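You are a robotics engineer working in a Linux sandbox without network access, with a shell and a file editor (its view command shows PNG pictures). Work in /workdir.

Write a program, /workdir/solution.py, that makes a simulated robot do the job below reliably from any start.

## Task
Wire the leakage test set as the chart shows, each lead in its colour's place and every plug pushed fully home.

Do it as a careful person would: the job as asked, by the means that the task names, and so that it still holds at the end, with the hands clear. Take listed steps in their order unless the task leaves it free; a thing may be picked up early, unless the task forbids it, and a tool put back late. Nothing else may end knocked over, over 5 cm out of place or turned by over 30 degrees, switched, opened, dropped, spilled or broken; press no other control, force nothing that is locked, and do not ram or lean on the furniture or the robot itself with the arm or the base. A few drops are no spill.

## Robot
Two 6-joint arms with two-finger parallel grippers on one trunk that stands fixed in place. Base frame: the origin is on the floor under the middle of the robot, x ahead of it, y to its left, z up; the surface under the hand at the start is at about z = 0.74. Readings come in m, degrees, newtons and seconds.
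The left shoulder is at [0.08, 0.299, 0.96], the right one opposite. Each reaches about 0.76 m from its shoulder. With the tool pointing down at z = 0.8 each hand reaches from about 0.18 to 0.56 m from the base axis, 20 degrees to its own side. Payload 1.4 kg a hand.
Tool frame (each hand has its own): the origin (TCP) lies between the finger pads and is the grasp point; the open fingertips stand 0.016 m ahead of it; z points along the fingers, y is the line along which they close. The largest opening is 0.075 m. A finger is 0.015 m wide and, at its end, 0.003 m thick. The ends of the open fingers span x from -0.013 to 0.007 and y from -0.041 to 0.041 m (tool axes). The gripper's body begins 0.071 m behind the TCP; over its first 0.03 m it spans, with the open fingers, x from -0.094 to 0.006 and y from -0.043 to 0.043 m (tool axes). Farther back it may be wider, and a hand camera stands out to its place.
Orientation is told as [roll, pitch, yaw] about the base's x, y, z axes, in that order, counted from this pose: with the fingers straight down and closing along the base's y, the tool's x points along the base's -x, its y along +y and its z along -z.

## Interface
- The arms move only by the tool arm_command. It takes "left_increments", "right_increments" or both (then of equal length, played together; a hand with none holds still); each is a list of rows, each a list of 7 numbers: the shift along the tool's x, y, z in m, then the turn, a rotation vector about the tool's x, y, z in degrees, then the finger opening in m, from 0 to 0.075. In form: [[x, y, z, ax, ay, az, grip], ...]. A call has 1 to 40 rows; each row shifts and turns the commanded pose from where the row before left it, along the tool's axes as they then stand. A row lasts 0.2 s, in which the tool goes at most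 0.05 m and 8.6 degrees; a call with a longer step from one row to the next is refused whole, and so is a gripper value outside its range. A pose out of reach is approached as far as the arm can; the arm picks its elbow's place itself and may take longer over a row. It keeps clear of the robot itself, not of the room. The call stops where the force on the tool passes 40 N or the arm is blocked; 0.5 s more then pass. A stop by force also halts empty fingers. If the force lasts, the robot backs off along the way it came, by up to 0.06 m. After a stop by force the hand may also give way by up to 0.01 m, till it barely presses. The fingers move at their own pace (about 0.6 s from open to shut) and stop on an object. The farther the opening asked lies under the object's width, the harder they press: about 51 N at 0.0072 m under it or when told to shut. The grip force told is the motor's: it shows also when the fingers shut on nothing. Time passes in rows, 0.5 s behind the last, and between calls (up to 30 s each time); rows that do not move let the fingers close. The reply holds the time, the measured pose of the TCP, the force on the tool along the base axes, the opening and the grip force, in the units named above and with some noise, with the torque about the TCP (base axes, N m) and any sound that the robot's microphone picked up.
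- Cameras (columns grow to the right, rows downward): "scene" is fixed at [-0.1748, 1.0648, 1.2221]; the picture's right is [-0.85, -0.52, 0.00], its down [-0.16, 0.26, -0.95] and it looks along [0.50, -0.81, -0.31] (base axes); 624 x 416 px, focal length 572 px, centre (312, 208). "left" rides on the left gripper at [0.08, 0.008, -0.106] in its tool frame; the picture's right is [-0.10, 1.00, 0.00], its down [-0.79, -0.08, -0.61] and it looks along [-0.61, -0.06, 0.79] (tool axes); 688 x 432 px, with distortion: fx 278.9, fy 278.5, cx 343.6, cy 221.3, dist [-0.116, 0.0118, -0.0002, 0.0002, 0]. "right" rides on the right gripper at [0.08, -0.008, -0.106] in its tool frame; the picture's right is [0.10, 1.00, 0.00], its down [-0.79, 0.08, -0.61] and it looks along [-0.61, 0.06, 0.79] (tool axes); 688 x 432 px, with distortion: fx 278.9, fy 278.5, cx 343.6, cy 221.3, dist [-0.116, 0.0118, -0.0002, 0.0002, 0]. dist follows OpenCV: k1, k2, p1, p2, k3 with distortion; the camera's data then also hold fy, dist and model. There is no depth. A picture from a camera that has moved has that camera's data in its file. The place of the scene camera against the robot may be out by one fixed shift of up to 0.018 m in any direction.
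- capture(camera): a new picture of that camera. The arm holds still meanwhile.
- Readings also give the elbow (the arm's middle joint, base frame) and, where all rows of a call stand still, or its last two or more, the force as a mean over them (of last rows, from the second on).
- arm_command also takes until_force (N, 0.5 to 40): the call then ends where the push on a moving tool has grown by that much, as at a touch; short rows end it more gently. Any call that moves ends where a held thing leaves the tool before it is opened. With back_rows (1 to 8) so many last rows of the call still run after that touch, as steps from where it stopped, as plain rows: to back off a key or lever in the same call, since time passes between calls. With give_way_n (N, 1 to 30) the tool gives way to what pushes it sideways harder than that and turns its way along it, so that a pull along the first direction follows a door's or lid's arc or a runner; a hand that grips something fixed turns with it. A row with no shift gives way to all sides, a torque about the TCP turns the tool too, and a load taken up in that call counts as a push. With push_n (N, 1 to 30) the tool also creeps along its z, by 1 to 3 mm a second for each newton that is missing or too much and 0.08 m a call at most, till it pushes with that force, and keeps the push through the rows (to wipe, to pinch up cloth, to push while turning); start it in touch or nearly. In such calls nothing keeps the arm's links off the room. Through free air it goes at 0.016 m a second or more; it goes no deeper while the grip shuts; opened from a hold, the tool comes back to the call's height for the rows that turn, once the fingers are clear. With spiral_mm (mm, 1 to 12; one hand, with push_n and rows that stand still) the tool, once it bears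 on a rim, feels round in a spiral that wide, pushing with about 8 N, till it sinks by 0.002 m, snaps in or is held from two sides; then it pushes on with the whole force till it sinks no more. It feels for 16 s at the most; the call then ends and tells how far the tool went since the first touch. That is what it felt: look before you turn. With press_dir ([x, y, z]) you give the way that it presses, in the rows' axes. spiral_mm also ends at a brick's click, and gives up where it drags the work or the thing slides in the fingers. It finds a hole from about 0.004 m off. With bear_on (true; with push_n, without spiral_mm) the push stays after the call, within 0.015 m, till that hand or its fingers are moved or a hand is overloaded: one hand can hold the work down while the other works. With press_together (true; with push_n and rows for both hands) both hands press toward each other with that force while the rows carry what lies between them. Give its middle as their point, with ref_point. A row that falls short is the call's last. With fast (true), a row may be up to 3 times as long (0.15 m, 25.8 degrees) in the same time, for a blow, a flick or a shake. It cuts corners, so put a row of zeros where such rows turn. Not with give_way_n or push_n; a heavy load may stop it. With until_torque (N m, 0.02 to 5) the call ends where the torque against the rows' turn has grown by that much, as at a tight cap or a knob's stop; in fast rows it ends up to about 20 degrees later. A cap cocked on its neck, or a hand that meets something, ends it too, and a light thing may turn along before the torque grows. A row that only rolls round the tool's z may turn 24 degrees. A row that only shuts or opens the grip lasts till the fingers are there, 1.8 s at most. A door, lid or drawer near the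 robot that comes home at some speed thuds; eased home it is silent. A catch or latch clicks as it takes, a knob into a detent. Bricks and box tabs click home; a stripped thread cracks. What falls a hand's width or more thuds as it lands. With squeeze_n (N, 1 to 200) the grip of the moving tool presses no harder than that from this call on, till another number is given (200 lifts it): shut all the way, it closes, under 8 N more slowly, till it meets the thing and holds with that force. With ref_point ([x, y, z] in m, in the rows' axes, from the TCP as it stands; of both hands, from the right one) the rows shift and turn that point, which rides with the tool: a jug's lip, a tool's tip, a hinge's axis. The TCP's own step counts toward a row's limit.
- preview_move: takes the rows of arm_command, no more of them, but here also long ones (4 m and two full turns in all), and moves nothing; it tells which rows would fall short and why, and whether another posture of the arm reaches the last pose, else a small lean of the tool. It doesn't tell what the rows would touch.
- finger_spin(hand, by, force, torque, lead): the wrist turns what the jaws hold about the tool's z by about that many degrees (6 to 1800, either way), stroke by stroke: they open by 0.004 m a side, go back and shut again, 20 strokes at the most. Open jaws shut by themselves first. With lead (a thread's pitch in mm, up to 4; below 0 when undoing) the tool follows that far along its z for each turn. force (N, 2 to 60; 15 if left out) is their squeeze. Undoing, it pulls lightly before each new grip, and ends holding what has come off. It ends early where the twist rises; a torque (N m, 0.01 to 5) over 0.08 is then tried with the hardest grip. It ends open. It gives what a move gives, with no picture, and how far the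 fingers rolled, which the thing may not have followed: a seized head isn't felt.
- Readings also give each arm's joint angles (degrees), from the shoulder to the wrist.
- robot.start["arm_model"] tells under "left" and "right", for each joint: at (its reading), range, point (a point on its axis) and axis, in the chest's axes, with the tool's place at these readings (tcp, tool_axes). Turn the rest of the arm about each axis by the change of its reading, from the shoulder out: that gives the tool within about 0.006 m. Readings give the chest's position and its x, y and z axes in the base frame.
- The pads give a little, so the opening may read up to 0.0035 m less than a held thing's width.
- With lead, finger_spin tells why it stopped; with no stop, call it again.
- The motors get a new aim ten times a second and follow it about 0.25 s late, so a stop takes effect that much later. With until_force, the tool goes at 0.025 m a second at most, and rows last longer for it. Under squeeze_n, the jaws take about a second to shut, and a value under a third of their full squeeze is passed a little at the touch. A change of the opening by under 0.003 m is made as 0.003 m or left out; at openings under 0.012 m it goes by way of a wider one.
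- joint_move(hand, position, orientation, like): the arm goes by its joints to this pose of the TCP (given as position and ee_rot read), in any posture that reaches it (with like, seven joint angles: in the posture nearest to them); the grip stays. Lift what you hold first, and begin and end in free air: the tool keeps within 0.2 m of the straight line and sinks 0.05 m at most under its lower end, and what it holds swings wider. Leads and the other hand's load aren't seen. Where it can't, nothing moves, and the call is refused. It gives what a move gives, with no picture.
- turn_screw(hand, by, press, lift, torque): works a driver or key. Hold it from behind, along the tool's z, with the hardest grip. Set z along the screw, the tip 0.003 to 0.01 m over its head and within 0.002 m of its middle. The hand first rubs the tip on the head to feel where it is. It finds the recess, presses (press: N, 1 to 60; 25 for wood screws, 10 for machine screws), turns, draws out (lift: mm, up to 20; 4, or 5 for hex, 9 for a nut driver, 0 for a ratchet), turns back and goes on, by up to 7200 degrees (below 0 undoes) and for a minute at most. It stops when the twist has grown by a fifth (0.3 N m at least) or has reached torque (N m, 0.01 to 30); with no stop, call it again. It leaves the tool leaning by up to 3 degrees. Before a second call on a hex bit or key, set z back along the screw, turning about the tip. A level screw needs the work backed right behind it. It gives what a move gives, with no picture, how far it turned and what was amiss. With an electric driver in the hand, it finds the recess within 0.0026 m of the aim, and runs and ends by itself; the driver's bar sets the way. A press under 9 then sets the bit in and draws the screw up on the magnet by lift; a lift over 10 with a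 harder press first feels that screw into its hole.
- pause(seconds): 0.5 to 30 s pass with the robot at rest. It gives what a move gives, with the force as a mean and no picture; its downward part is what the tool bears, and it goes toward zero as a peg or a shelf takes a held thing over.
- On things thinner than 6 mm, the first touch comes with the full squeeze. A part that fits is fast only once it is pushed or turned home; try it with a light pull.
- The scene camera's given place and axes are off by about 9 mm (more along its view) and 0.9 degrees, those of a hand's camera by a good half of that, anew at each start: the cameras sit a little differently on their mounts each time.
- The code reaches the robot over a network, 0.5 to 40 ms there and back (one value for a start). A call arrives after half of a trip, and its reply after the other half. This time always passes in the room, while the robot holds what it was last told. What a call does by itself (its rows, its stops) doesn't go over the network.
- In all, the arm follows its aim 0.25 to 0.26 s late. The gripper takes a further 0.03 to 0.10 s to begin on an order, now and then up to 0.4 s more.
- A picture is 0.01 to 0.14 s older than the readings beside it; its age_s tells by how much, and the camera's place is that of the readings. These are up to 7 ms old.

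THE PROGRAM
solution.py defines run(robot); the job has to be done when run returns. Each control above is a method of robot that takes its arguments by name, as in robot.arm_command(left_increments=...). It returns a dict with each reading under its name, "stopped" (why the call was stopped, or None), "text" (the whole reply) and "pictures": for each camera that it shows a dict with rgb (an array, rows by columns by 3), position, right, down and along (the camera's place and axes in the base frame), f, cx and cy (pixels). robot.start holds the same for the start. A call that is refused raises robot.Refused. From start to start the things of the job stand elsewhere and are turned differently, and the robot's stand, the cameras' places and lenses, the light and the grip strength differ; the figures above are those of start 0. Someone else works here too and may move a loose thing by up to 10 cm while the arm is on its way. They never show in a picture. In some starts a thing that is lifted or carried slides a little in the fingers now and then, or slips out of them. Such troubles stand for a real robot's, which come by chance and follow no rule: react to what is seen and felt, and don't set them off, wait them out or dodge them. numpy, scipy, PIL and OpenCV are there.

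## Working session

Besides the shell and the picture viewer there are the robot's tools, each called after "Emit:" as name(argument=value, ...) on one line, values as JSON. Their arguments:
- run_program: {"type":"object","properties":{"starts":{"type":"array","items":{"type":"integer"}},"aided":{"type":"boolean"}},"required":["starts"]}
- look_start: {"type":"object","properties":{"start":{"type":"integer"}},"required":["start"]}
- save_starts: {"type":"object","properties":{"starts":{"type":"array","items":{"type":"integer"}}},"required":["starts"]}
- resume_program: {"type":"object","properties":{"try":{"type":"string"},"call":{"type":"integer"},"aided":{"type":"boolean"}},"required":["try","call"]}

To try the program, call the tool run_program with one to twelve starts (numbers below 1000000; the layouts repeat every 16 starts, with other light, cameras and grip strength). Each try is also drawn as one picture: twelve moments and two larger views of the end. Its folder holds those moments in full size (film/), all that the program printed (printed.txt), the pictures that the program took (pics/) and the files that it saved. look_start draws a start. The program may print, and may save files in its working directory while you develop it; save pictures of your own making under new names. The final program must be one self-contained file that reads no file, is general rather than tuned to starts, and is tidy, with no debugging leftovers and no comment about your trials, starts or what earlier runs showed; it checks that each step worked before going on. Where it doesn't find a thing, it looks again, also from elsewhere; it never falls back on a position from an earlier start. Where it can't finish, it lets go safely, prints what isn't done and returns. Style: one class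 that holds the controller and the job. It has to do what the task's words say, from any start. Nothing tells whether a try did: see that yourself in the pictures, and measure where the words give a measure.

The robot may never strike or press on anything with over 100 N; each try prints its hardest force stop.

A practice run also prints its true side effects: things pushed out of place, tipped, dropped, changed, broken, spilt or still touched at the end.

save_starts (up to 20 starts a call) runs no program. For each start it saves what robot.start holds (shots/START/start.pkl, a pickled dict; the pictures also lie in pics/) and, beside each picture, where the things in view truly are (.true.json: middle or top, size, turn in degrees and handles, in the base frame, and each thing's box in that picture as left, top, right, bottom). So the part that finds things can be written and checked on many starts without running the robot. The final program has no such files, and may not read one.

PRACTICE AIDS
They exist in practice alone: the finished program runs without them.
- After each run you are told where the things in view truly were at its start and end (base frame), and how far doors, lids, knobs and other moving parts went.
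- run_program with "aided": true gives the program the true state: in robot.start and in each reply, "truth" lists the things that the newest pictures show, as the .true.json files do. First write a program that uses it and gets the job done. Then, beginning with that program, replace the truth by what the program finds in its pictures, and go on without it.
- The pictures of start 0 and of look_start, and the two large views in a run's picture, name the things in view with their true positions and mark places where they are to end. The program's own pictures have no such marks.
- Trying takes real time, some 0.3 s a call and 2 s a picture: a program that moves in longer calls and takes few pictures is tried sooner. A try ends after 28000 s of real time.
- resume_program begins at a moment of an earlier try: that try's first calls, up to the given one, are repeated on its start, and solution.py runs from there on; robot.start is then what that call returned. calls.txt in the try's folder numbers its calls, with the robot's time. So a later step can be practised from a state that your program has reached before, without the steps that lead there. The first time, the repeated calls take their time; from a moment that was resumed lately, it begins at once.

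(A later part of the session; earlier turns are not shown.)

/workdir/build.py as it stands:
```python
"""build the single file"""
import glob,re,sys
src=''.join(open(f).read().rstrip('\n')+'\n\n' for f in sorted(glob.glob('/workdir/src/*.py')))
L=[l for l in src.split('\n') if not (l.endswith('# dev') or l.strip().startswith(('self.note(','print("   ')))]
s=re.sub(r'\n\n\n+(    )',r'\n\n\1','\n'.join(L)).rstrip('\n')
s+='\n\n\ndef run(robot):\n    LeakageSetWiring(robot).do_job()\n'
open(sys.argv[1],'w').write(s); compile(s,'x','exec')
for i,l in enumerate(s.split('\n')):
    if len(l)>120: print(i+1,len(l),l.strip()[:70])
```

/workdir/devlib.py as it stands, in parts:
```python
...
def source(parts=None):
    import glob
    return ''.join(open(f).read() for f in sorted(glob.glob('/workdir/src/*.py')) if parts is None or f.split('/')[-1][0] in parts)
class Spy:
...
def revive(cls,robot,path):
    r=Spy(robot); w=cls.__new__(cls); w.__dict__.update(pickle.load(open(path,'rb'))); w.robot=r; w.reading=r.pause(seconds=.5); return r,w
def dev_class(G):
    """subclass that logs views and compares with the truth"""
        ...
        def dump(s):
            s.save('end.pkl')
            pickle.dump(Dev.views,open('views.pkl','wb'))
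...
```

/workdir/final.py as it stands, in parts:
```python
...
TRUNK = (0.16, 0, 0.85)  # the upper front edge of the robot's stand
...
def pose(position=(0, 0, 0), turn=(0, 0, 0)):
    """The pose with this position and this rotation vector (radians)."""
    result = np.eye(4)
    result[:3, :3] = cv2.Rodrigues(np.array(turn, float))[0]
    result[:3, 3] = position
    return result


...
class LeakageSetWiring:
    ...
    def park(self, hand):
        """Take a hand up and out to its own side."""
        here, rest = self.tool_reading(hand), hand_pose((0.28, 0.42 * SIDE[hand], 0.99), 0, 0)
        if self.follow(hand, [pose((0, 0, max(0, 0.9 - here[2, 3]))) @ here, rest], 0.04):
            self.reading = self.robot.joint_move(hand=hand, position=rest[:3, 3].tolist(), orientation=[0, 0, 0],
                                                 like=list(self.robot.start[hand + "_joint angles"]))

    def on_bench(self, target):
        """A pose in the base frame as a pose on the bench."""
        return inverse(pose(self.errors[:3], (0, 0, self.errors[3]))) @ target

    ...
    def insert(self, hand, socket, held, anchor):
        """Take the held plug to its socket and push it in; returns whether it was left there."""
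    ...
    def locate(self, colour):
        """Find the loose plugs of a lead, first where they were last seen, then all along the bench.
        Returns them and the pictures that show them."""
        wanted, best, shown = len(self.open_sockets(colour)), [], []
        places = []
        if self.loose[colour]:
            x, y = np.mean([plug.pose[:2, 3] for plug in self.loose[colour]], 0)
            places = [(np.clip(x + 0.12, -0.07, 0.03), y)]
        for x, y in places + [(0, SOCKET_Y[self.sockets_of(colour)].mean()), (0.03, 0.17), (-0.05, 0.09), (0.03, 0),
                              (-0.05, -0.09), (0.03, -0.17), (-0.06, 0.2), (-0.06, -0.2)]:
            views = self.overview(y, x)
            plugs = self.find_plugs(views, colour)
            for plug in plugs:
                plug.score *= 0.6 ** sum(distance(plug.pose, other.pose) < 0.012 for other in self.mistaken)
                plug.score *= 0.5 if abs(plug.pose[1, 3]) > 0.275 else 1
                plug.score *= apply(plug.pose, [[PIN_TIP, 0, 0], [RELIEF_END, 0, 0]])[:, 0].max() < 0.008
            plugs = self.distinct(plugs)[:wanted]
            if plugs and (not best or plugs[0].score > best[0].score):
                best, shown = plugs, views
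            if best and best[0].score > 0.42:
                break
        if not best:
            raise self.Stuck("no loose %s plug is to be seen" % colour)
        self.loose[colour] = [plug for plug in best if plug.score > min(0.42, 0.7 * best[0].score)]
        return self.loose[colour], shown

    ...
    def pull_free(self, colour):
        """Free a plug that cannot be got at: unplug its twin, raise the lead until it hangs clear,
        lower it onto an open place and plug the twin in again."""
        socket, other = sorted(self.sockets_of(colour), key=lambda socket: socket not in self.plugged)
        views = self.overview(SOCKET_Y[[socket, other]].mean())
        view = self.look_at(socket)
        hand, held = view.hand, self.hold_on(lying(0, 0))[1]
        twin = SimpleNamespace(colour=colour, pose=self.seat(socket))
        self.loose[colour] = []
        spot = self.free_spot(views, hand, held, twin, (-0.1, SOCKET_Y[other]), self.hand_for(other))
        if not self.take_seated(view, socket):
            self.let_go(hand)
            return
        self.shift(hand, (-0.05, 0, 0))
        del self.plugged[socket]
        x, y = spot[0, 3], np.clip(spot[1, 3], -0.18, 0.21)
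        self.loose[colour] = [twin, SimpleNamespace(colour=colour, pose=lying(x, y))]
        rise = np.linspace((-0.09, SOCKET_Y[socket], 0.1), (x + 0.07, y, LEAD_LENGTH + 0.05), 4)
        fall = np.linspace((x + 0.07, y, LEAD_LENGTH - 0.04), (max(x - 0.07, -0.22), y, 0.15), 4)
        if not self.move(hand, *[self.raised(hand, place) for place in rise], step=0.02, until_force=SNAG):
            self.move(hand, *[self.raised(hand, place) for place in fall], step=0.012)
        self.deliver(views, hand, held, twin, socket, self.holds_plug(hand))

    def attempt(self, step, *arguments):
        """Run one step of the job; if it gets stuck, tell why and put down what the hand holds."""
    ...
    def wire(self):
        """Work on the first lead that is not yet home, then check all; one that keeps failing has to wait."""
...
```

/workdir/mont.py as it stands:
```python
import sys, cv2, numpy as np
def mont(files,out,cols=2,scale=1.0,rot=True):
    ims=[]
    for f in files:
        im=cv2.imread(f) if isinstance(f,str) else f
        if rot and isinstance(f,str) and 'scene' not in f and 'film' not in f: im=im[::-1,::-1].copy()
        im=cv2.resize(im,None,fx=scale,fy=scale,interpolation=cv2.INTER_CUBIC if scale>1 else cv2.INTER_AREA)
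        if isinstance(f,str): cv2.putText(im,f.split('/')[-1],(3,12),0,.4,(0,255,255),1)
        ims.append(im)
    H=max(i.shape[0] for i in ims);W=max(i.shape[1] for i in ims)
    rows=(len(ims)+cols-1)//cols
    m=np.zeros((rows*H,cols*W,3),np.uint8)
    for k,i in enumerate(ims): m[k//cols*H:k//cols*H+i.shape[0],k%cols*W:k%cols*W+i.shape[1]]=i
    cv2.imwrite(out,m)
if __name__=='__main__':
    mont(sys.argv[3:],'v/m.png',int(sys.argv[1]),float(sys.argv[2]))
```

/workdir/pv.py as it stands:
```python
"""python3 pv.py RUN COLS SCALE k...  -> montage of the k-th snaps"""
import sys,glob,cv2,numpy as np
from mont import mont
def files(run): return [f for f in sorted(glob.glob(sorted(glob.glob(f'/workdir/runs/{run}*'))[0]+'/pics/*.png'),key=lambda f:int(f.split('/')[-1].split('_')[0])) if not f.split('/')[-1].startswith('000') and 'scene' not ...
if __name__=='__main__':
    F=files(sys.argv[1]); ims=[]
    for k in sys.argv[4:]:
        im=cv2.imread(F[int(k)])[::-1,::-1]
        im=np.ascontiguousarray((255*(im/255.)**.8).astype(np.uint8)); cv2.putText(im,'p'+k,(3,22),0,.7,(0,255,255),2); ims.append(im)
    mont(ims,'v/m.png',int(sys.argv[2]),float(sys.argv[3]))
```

View /workdir/v/m.png

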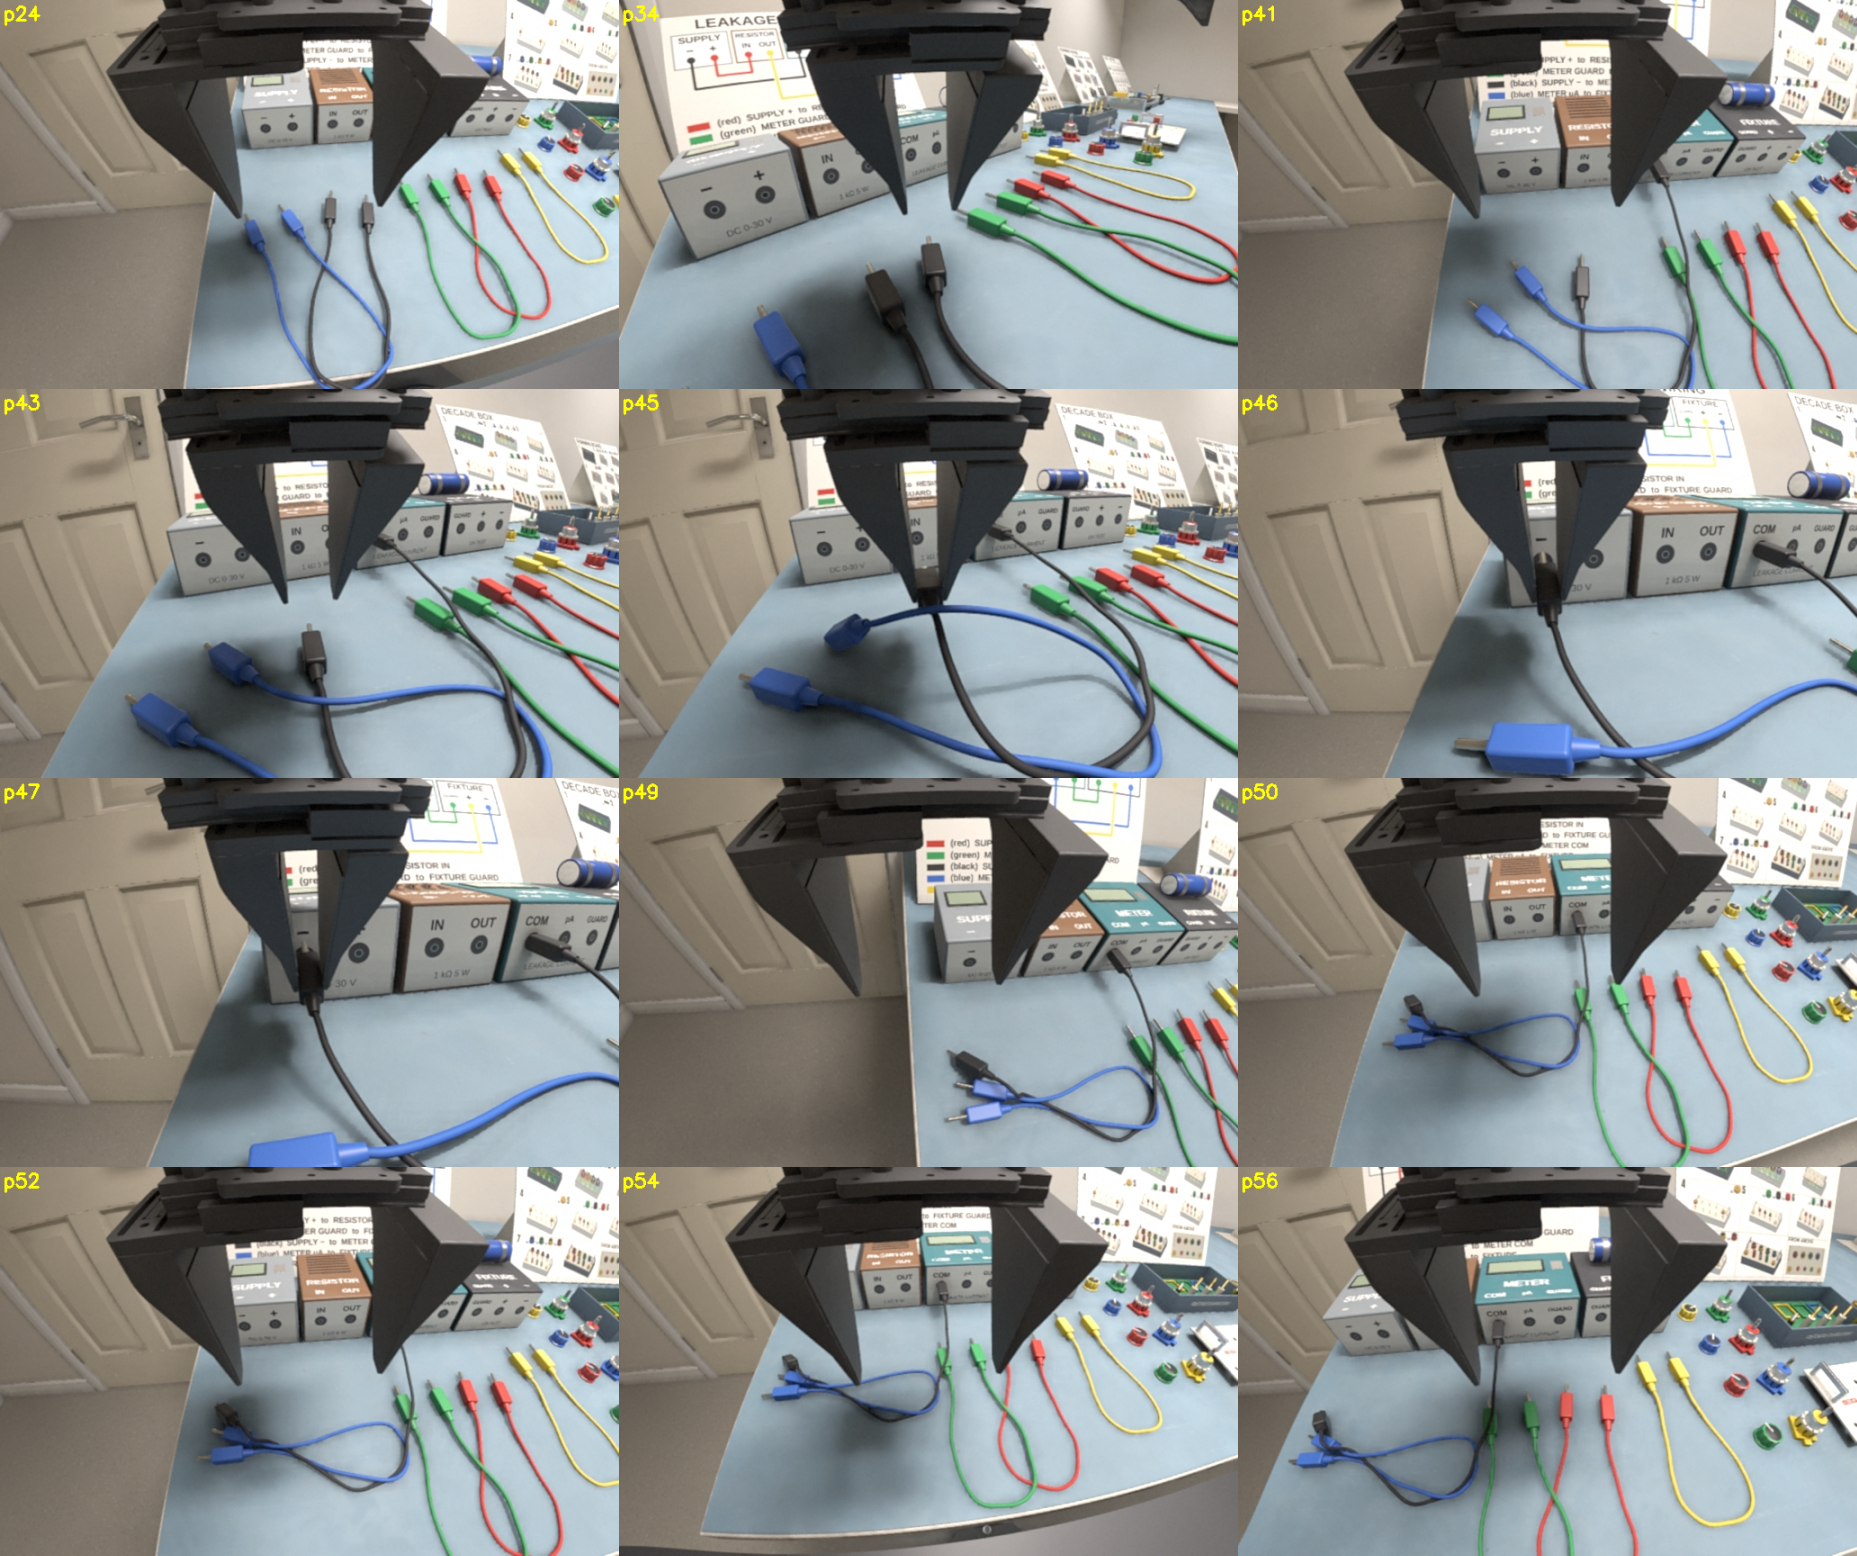

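```bash
cd /workdir && export OMP_NUM_THREADS=1 && grep -n "found black\|step did\|hover black\|heard.: .\(pop\|thud\)" runs/040_start359/printed.txt | sed -n 12,60p | cut -c1-150; ls runs/040_start359/*.pkl | head -30 | xargs -n1 basename | tr '\n' ' '; cat part.py; python3 pv.py 040_start359 3 0.9 68 71 74 75 113 117 120 121 138 141 146 148
```

```text
50: found black n168 p63 [-191.1  103.3    7. ] h-111 p-0.2 q0.285 gap74.7 err [ -87.2 -132.6   -4. ] 35 tilt 66
51:A step did not work: a black plug lies out of reach
54:   [extra] 188 {'heard': 'pop'}
63: found black n227 p81 [-317.1   31.9    7.1] h-90 p-0.2 q0.290 gap74.7 err [-126.1 -280.6   46. ] 35 tilt 40
64: found black n235 p85 [-317.4 -139.6    7. ] h90 p-0.1 q0.343 gap74.7 err [-309.4 -141.1  -33. ] 1 tilt 90
65: found black n248 p91 [-311.6 -213.9    7. ] h85 p0.1 q0.310 gap75.1 err [-302.8 -215.4  -33. ] -4 tilt 90
66:A step did not work: a black plug lies out of reach
69: found black n269 p101 [-316.9  -82.2    7. ] h90 p-0.3 q0.358 gap75.1 err [-308.9  -83.7  -33. ] 1 tilt 90
70: found black n277 p105 [-317.3 -224.9    7. ] h-90 p-0.1 q0.353 gap75.1 err [-309.3 -243.4  -33. ] 1 tilt 90
71: found black n290 p111 [-311.9 -201.3    7. ] h84 p-0.2 q0.462 gap75.1 err [-303.1 -202.8  -33. ] -5 tilt 90
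72:A step did not work: a black plug lies out of reach
75:   [extra] 305 {'heard': 'pop'}
86: found black n336 p122 [-32.6 249.7  17.9] h177 p4.0 q0.317 gap74.7 err [-1.  -0.8  3.5] -23 tilt 54
87: found black n340 p124 [-31.4 250.9  17.5] h176 p-7.5 q0.269 gap74.7 err [0.2 0.5 1.3] -24 tilt 54
88: found black n344 p126 [-26.8 250.9   6.9] h170 p0.4 q0.474 gap74.7 err [ 4.8  1.4 -8. ] -30 tilt 54
89:A step did not work: a black plug lies out of reach
92: found black n352 p130 [-32.5 249.2  18.5] h170 p-1.0 q0.414 gap74.7 err [-0.9 -0.4  3.4] -30 tilt 54
93: found black n356 p132 [-31.8 250.9  17.8] h176 p-11.5 q0.236 gap74.7 err [-0.1  0.6  1.1] -24 tilt 54
94: found black n360 p134 [-26.6 250.8   7. ] h170 p0.1 q0.430 gap74.7 err [ 5.   1.3 -8. ] -30 tilt 54
95:A step did not work: a black plug lies out of reach
98:   [extra] 374 {'heard': 'pop'}
108: found black n401 p144 [-179.2  261.9   16.2] h154 p-0.9 q0.641 gap74.7 err [-0.9 -0.4  4.1] 21 tilt 71
111: hover black n409 p148 [-179.2  261.9    7. ] h154 p0.0 q0.000 gap32.6 err [ 2.1  5.6 -1. ] 19 tilt 80
112: found black n413 p150 [-310.   201.3    7. ] h89 p0.3 q0.251 gap75.1 err [-116.8  -46.2   -2. ] -28 tilt 74
113: found black n417 p152 [-191.3  267.5    7. ] h120 p0.2 q0.259 gap75.1 err [-2.6 18.8 -2. ] 3 tilt 74
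114: found black n425 p156 [-317.2  -22.2    7. ] h90 p-0.0 q0.328 gap75.1 err [-124.2 -269.7   -2. ] -27 tilt 74
115: found black n433 p160 [-317.4 -118.5    7. ] h-90 p0.2 q0.328 gap75.1 err [-309.4 -137.   -33. ] 0 tilt 89
116: found black n441 p164 [-308.9  115.     7. ] h80 p0.1 q0.255 gap75.1 err [-114.4 -132.6   -2. ] -37 tilt 74
117:A step did not work: a black plug lies out of reach
301: found black n827 p270 [-140.9 -127.6    7. ] h124 p-0.0 q0.247 gap74.7 err [-9.6 10.5 -8. ] -0 tilt 53
302: found black n831 p272 [-128.  -136.6   18.4] h-38 p15.0 q0.280 gap74.7 err [ 14.5 -10.7   5.6] 18 tilt 53
303: found black n835 p274 [-316.3   -5.1    7. ] h90 p0.0 q0.422 gap74.7 err [-180.3  134.4   -8. ] -34 tilt 53
304:A step did not work: a black plug lies out of reach
307:   [extra] 849 {'heard': 'pop'}
309:   [extra] 850 {'heard': 'thud'}
338: found black n929 p293 [-103.7  172.8   19.2] h-32 p22.1 q0.713 gap75.1 err [1.  0.5 0.4] 9 tilt 117
341: hover black n933 p295 [-104.5  173.2   20.7] h-32 p25.6 q0.340 gap24.1 err [-0.1  1.1  2.3] 9 tilt 117
end.pkl state110.pkl state136.pkl state211.pkl state253.pkl state332.pkl state348.pkl state397.pkl state409.pkl state455.pkl state491.pkl state52.pkl state539.pkl state575.pkl state629.pkl state666.pkl state70.pkl state714.pkl state74.pkl state748.pkl state819.pkl state925.pkl views.pkl import sys,traceback,time; sys.path.insert(0,'/workdir')
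from devlib import *
exec(source())
def run(robot):
    t0=time.time(); r=Spy(robot); w=dev_class(globals())(r)
    try:
        w.prepare(); print(w.order); c=w.order[0]
        w.attempt(w.make_room,c); w.attempt(w.plug_in,c); w.overview(0.12)
    except Exception: traceback.print_exc(file=sys.stdout)
    w.dump(); print('real',round(time.time()-t0)); print(' '*3000)
```

View /workdir/v/m.png

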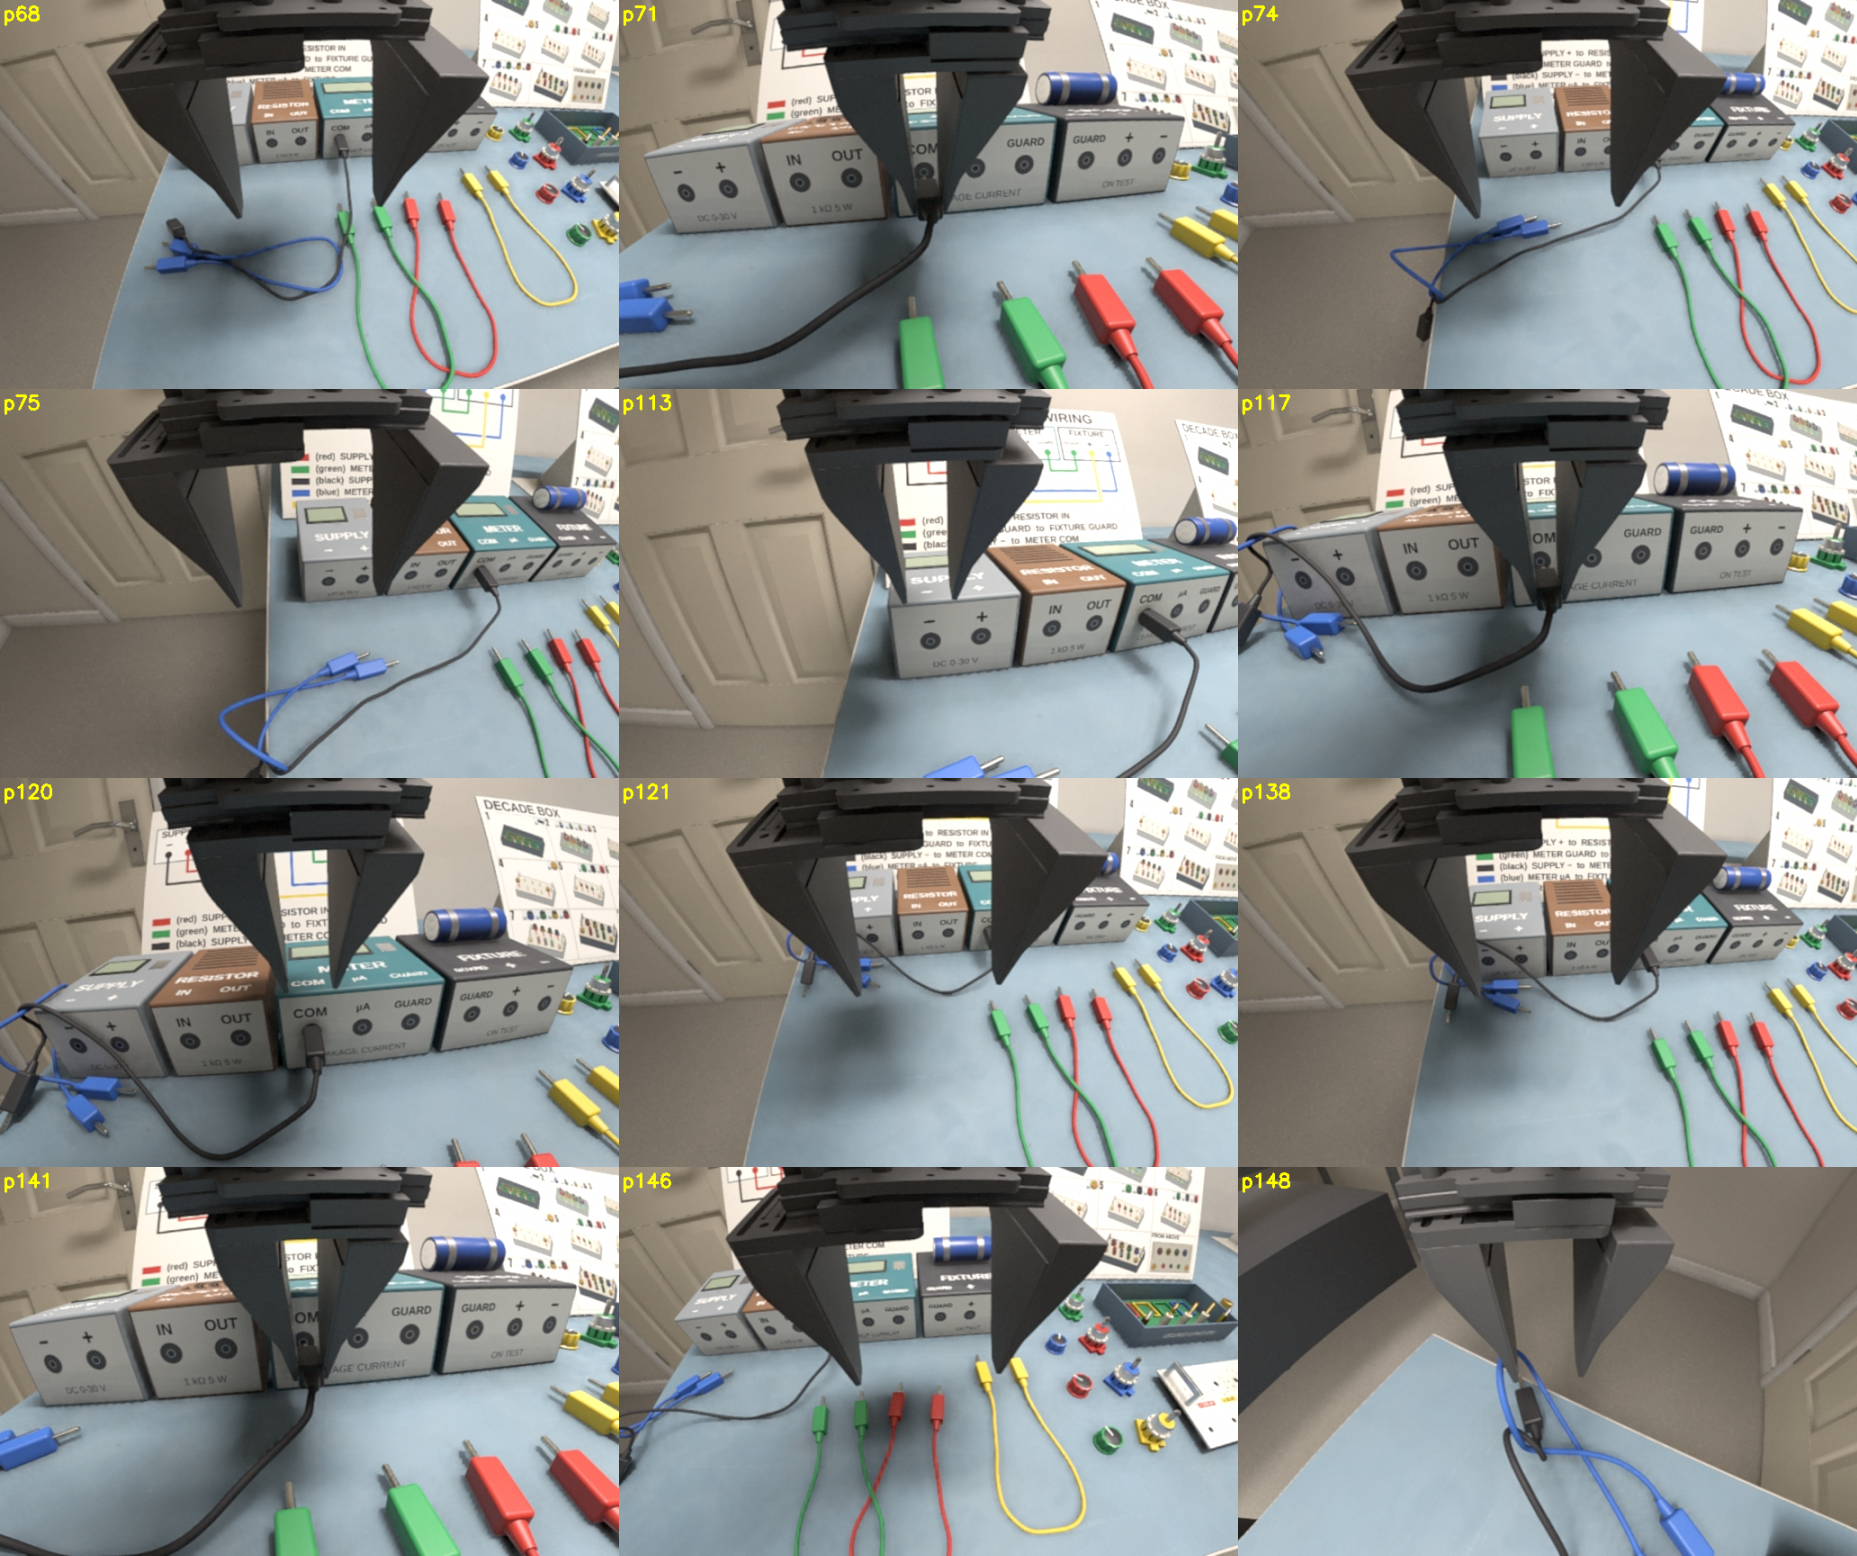

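```bash
cd /workdir && export OMP_NUM_THREADS=1 && cp -r src src_040 && cp final.py final_040.py && python3 - <<'E'
import glob
def sub(old,new):
    n=0
    for p in glob.glob('src/*.py'):
        s=open(p).read()
        if old in s: n+=s.count(old); open(p,'w').write(s.replace(old,new))
    print(n,old[:50])
sub('''        places = []
        if self.loose[colour]:''','''        places, edge = [], self.on_bench(pose(TRUNK))[0, 3] + 0.05
        if self.loose[colour]:''')
sub('plug.score *= 0.5 if abs(plug.pose[1, 3]) > 0.275 else 1','plug.score *= 0.5 if abs(plug.pose[1, 3]) > 0.275 or plug.pose[0, 3] < edge else 1')
sub('np.clip(spot[1, 3], -0.18, 0.21)','np.clip(spot[1, 3], -0.14, 0.14)')
E
cat > solution.py <<'E'
import sys,traceback,time; sys.path.insert(0,'/workdir')
from devlib import *
exec(source())
def run(robot):
    t0=time.time(); r,w=revive(dev_class(globals()),robot,'/workdir/runs/040_start359/state136.pkl'); f=None
    try:
        w.attempt(w.plug_in,'black'); w.wire(); w.park(w.working); f=sorted(set(range(10))-w.checked)
    except Exception: traceback.print_exc(file=sys.stdout)
    w.dump(); print('real',round(time.time()-t0)); print(' '*3000,'faulty',f)
E
```

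```text
1         places = []
        if self.loose[colour]:
1 plug.score *= 0.5 if abs(plug.pose[1, 3]) > 0.275 
1 np.clip(spot[1, 3], -0.18, 0.21)
```

Emit:
resume_program(try="040_start359", call=136, aided=true)

```text
start 359: the program ran to its end; ended at 1123 s after 604 calls; force stops 2, the hardest at 50 N; side effects: none; picture: runs/041_start359/film.png
truly, at the start (base frame, m): blue test lead middle [0.238, 0.28, 0.744]; blue banana plug middle [0.339, 0.351, 0.747], turned -68.0 degrees; blue banana plug middle [0.35, 0.308, 0.747], turned -62.0 degrees; black test lead middle [0.242, 0.255, 0.746]; black banana plug middle [0.364, 0.254, 0.747], turned -101.0 degrees; black banana plug middle [0.352, 0.21, 0.747], turned -101.0 degrees; green test lead middle [0.26, 0.119, 0.744]; green banana plug middle [0.376, 0.151, 0.747], turned -86.0 degrees; green banana plug middle [0.379, 0.105, 0.747], turned -86.0 degrees; red test lead middle [0.267, 0.06, 0.743]; red banana plug middle [0.387, 0.063, 0.747], turned -100.0 degrees; red banana plug middle [0.379, 0.017, 0.747], turned -100.0 degrees; yellow test lead middle [0.305, -0.07, 0.743]; yellow banana plug middle [0.422, -0.043, 0.747], turned -88.0 degrees; yellow banana plug middle [0.423, -0.089, 0.747], turned -88.0 degrees; green pointer knob middle [0.31, -0.16, 0.749], turned -75.0 degrees
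truly, at the end (base frame, m): blue test lead middle [0.409, 0.054, 0.781]; blue banana plug middle [0.482, 0.098, 0.78], turned 49.0 degrees; blue banana plug middle [0.482, -0.078, 0.78], turned -91.0 degrees; black test lead middle [0.403, 0.193, 0.781]; black banana plug middle [0.482, 0.333, 0.78], turned -89.0 degrees; black banana plug middle [0.482, 0.138, 0.78], turned -90.0 degrees; green test lead middle [0.367, 0.02, 0.758]; green banana plug middle [0.482, 0.058, 0.78], turned -90.0 degrees; green banana plug middle [0.482, 0.002, 0.78], turned -90.0 degrees; red test lead middle [0.41, 0.194, 0.786]; red banana plug middle [0.482, 0.293, 0.78], turned -89.0 degrees; red banana plug middle [0.482, 0.233, 0.78], turned -89.0 degrees; yellow test lead middle [0.387, 0.062, 0.768]; yellow banana plug middle [0.482, 0.193, 0.78], turned -89.0 degrees; yellow banana plug middle [0.482, -0.038, 0.78], turned -90.0 degrees; dial panel middle [0.33, -0.388, 0.768], turned -90.0 degrees
                                                                                                                                                                                                                                                                                                                                                                                                                                                                                                                                                                                                                                                                                                                                                                                                                                                                                                                                                                                                                                                                                                                                                                                                                                                                                                                                                                                                                                              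                                                                                                                                                                                                                                                                                                                                                                                                                                                                                                                                                                                                                                                                                                                                                                                                                                                                                                                                                                                                                                                                                                                                            faulty []
```

```bash
cd /workdir && export OMP_NUM_THREADS=1 && python3 build.py final.py && python3 chk.py final.py && cp final.py solution.py; python3 sm.py 041; grep -n "stop\]" runs/041_start359/printed.txt | cut -c1-200; sed -n 1,30p runs/041_start359/printed.txt | cut -c1-170
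```

```text
missing attrs [] unused methods ['do_job']
unused globals ['run']
long lines 0 total 1590
== 041_start359
black 0 l t15/28 n9 p3 h-119 q0.44 ERR[-85.2, -129.7, -4.1] tilt66 GAP2
black 0 l t0/28 n61 p23 h43 q0.54 tilt67 |-1 1 2 F16/7 d17.2
red 1 l t0/28 n110 p38 h-10 q1.00 |0 1 -0 F18/8 d18.6
red 2 l t0/28 n146 p47 h-70 q1.00 |0 1 -0 F18/10 d19.7
green 7 l t0/28 n195 p61 h-0 q1.00 |1 1 -1 F18/8 d20.9
green 6 l t0/28 n232 p70 h4 q0.88 STOP246(ool passed its limit at 40 N) STOP248(ool passed its limit at 50 N) laid[-121.6 22.3 7.2]
green 6 l t0/28/CABLE VIA n264 p77 h23 q0.96 GAP1
green 6 l t0/28 n284 p81 h22 q1.00 |1 1 -2 F12/5 d2.8 NOSNAP |2 0 -2 F18/9 d19.5 OUT4:0.53/-1.0
yellow 3 l t0/28 n356 p100 h2 q1.00 |0 1 -0 F18/8 d17.9
yellow 8 r t0/28 n398 p111 h-49 q1.00 tilt87 |-1 1 0 F16/7 d18.0 OUT4:0.55/-1.2 SHORT432
blue 5 l t-30/28 n445 p124 h110 q0.59 SL-8.8/0.04 HID0.00/0.04/0.08 laid[-111.3 151.8 7.1]
blue 5 l t0/0/CABLE VIA n470 p132 h97 q0.81 STOP480(nged by as much as was asked) laid[-125.5 150. 7. ]
blue 5 l t0/28 n491 p136 h50 q0.56 tilt107 SL2.2/-0.43 SL2.2/-0.02 SL0.2/0.20 SL0.2/0.17 SL2.5/0.15 SL-0.0/0.27 SL2.7/0.13 |1 1 0 F12/5 d2.1 NOSNAP SL2.2/-0.10 SL2.5/0.21 SL0.2/0.20 SL2.5/0.29 SL2.2/-0.08 |1 1 -0 F18/8 d20.2
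blue 9 l t-30/28 n563 p155 h115 q1.00 SL2.2/-0.51 SL2.7/-0.57 SL2.5/-0.19 |-2 1 2 F16/7 d19.5 OUT4:0.57/-1.4
real 1688
faulty []
95:   [stop] 246 stopped in row 1 (left hand): the force on the tool passed its limit at 40 N 
97:   [stop] 248 stopped in row 1 (left hand): the force on the tool passed its limit at 50 N 
202:   [stop] 480 stopped in row 19 (left hand): the force on the tool changed by as much as was asked
 found black n5 p1 [-190.9  103.6    7. ] h-112 p-0.2 q0.458 gap74.7 err [ -87.2 -132.2   -4. ] 34 tilt 66
black 0 left 15 28 True
 flat black n9 p3 [-188.1  105.8    6.9] h-119 p-0.3 q0.426 gap28.1 err [ -85.2 -129.7   -4.1] 27 tilt 66
 hover black n9 p3 [-188.1  105.8    6.9] h-119 p-0.3 q0.441 gap28.1 err [ -85.2 -129.7   -4.1] 27 tilt 66
   way [0.2  0.18 0.09 0.08 0.04 0.22 0.15 0.15 0.08 0.05 0.23 0.21 0.11 0.09 0.05]
 shut black n16 p3 [-188.1  105.8    6.9] h-119 p-0.3 q0.000 gap2.2 err [ -87.2 -128.7   -5.1] 29 tilt 65
 found black n23 p5 [-108.   224.5   11.4] h45 p-20.8 q0.271 gap75.1 err [ 2.6  2.1 -2.6] 11 tilt 67
 found black n27 p7 [-110.7  223.2   14.6] h43 p-21.7 q0.375 gap75.1 err [0.1 0.6 0.5] 9 tilt 67
 found black n31 p9 [-110.3  223.    14.2] h44 p-20.8 q0.365 gap75.1 err [0.4 0.5 0.2] 10 tilt 67
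 found black n35 p11 [-109.8  223.8   13.5] h43 p-21.2 q0.395 gap75.1 err [ 1.   1.2 -0.5] 9 tilt 67
 found black n39 p13 [-112.1  225.8    9.6] h31 p3.5 q0.283 gap75.1 err [ 0.2  2.2 -0.9] -3 tilt 67
 found black n43 p15 [-111.7  225.2   10.4] h35 p-1.3 q0.217 gap75.1 err [ 0.3  2.  -0.8] 1 tilt 67
 found black n51 p19 [-109.   222.9   13.5] h44 p-22.0 q0.222 gap75.1 err [ 1.6  0.4 -0.7] 10 tilt 67
 found black n56 p21 [-312.3 -202.8    7. ] h84 p-0.2 q0.216 gap75.1 err [-303.5 -204.4  -33.1] -6 tilt 90
black 0 left 0 28 True
 flat black n61 p23 [-109.4  225.2    7. ] h39 p-0.3 q0.444 gap24.4 err [ 2.2  2.6 -4.1] 5 tilt 67
 hover black n61 p23 [-111.3  222.8   15.9] h43 p-22.6 q0.537 gap24.4 err [-0.5  0.2  1.6] 9 tilt 67
   way [0.01 0.02 0.06 0.04 0.37 0.26 0.05 0.59 0.05 0.49 0.03 0.04 0.04 0.05 0.05]
 shut black n68 p24 [-110.   222.5   16.7] h43 p-22.9 q0.019 gap12.9 err [-0.2  0.9  3.4] -0 tilt 70
 lifted black n70 p25 [-118.4  215.7   57.9] h43 p-22.7 q0.000 gap12.9 err [-0.6  0.   2.7] -0 tilt 70
   slide -1.3 -0.62
   hidden 0.00 0.04 1.83
   slide -1.0 -0.35
 near black n72 p26 [-51.  204.   42.5] h-0 p0.2 q0.000 gap12.9 err [-1.5  1.   1.5] -0 tilt 93
   slide -0.5 -0.02
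 near black n77 p27 [-37.3 205.4  39.5] h-0 p0.1 q0.000 gap12.9 err [-0.8  1.4  1.5] -0 tilt 93
   [extra] 83 {'heard': 'snap'}
   press 0/0/0:1.8(-2,-1,1) 4/0/0:3.8(-5,-1,-2) 7/0/0:8.9(-3,-0,-3) 10/0/0:10.9(-11,-1,4) 12/0/0:12.4(-16,-0,1) 14/0/0:16.8(-16,-0,-2) 16/0/0:17.2(-20,1,1) True
   out 0 [[0.75, -0.001], [0.8553, 0.0001], [0.8553, 0.0001], [0.4474, 0.0107]]
 in black n90 p28 [-16.  205.5  40. ] h0 p0.0 q0.000 gap23.7 err [ 0.5  0.5 -0. ] 0 tilt 91
```

```bash
cd /workdir && export OMP_NUM_THREADS=1 && sed -n 80,103p runs/041_start359/printed.txt | cut -c1-190; awk '$1>=232 && $1<=262' runs/041_start359/trace.txt; python3 pv.py 041_start359 3 0.9 68 70 71 72 73 75
```

```text
   slide 0.2 -0.51
   hidden 0.00 0.02 0.85
   slide 0.5 0.15
 near green n206 p64 [ -48.9 -124.6   42.8] h0 p0.5 q0.000 gap12.9 err [ 0.6  0.4 -0.1] 0 tilt 90
   slide 0.2 0.07
 near green n210 p65 [ -36.3 -124.9   39.3] h-0 p-0.0 q0.000 gap12.9 err [ 1.2  1.  -0.7] -0 tilt 90
   [extra] 217 {'heard': 'snap'}
   press 0/0/0:1.6(-1,1,-0) 4/0/0:5.7(-5,1,-3) 7/0/0:10.6(-5,1,-3) 10/0/0:14.0(-10,-1,-0) 12/0/0:15.3(-14,0,3) 14/0/0:16.1(-14,-2,3) 16/0/0:20.4(-17,0,-3) 18/0/0:20.9(-23,0,0) True
   out 7 [[0.9342, -0.0002], [0.9342, -0.0002], [0.5584, 0.0026], [0.5065, 0.0062]]
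 in green n224 p66 [ -16.  -125.5   40. ] h0 p0.0 q0.000 gap24.1 err [ 0.5  0.5 -0. ] 0 tilt 89
 found green n228 p68 [-122.7   22.3    8.7] h4 p-3.0 q0.966 gap74.7 err [-0.2 -0.1  1.2] -0 tilt 90
green 6 left 0 28 True
 flat green n232 p70 [-121.6   22.3    7.2] h4 p0.6 q0.855 gap23.7 err [ 0.8 -0.1  0.2] 0 tilt 90
 hover green n232 p70 [-121.6   22.3    7.2] h4 p0.6 q0.878 gap23.7 err [ 0.8 -0.1  0.2] 0 tilt 90
   way [0.09 0.05 0.23 0.04 0.33 0.08 0.04 0.22 0.05 0.42 0.2  0.16 0.14 0.05 0.21]
   [stop] 246 stopped in row 1 (left hand): the force on the tool passed its limit at 40 N 
 shut green n247 p71 [-117.2   20.5    9.5] h3 p1.6 q0.007 gap13.3 err [-4.7  3.   2.8] 5 tilt 90
   [stop] 248 stopped in row 1 (left hand): the force on the tool passed its limit at 50 N 
 laid green n252 p71 [-121.6   22.3    7.2] h4 p0.6 q0.000 gap50.0 err [-36.2   0.9   0.2] -19 tilt 90
 found green n256 p73 [-84.8  18.2   6.9] h23 p-0.7 q0.979 gap74.7 err [ 0.  -0.4 -0.2] 0 tilt 90
green 6 left 0 28/CABLE False
 flat green n264 p77 [-84.7  18.9   7.1] h23 p0.1 q0.829 gap23.7 err [0.1 0.2 0.1] 0 tilt 90
 hover green n264 p77 [-84.7  18.9   7.1] h23 p0.1 q0.963 gap23.7 err [0.1 0.2 0.1] 0 tilt 90
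   way [0.06 0.02 0.3  0.34 0.51 0.06 0.04 0.25 0.05 0.46 0.12 0.06 0.24 0.05 0.36]
233 578.7 l set_grip<pick<advance<plug_in 2 [-137.1   22.5   56. ] [0 2 0] g0.0 
234 580.7 l follow<move<pick<advance 7 [-133.1    4.4   25.8] [0 0 1] g0.0 
235 582.2 l follow<move<pick<advance 5 [-135.8   21.1   23.5] [1 0 0] g0.0 
236 583.3 l set_grip<pick<advance<plug_in 2 [-135.9   20.8   24. ] [ 2 -1  0] g24.1 
237 584.9 l follow<move<pick<advance 5 [-132.2   19.2    7.8] [-1  1  5] g24.4 
238 585.8 l follow<move<settle<pick 2 [-131.4   19.5    6.8] [-1  1  4] g24.1 
239 586.7 l follow<move<settle<pick 2 [-131.8   19.6    6.1] [0 0 5] g24.1 
240 587.7 l follow<move<settle<pick 2 [-132.4   18.6    5.8] [0 0 5] g24.1 
241 588.6 l follow<move<settle<pick 2 [-131.8   19.4    5.1] [0 1 6] g24.1 
242 589.5 l follow<move<settle<pick 2 [-132.6   19.4    5.7] [ 2 -2  3] g24.1 
243 590.5 l follow<move<settle<pick 2 [-132.8   19.8    5.5] [ 2 -1  4] g24.1 
244 591.4 l follow<move<settle<pick 2 [-133.5   19.1    5.5] [ 2 -2  4] g24.1 
245 592.4 l follow<move<settle<pick 2 [-133.2   19.8    4.9] [ 2 -1  4] g24.1 
246 593.2 l set_grip<pick<advance<plug_in 2 [-131.    19.9    6.5] [0 1 2] g13.3 stopped in r
248 594.0 l follow<move<shift<lift 5 [-131.3   14.4   10.4] [ 0 -1  2] g10.4 stopped in r
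249 595.1 l follow<move<shift<advance 2 [-131.    15.5    9.4] [1 0 0] g1.9 
250 596.3 l set_grip<let_go<advance<plug_in 2 [-129.8   14.8    9.7] [-1  1  1] g23.7 
251 597.4 l follow<move<shift<let_go 3 [-132.2   15.    23.9] [ 0  1 -1] g23.7 
252 598.9 l follow<move<shift<let_go 5 [-138.3   15.8   69.5] [ 0  0 -1] g50.0 
253 600.9 l follow<move<travel<overview 7 [-200.8  -12.9  149.7] [-1  1  0] g74.7 
255 602.7 l follow<move<travel<overview 6 [-131.7   56.8  150.3] [-2  2  0] g74.7 
257 606.7 l follow<move<travel<overview 10 [-250.1 -167.6  150.7] [ 1 -1  1] g74.7 
259 608.5 l follow<move<travel<overview 6 [-179.5  -96.   149.4] [-2  1 -2] g74.7 
261 611.1 l follow<move<travel<close_look 8 [-94.1 -46.3  84.5] [1 0 1] g23.7 
```

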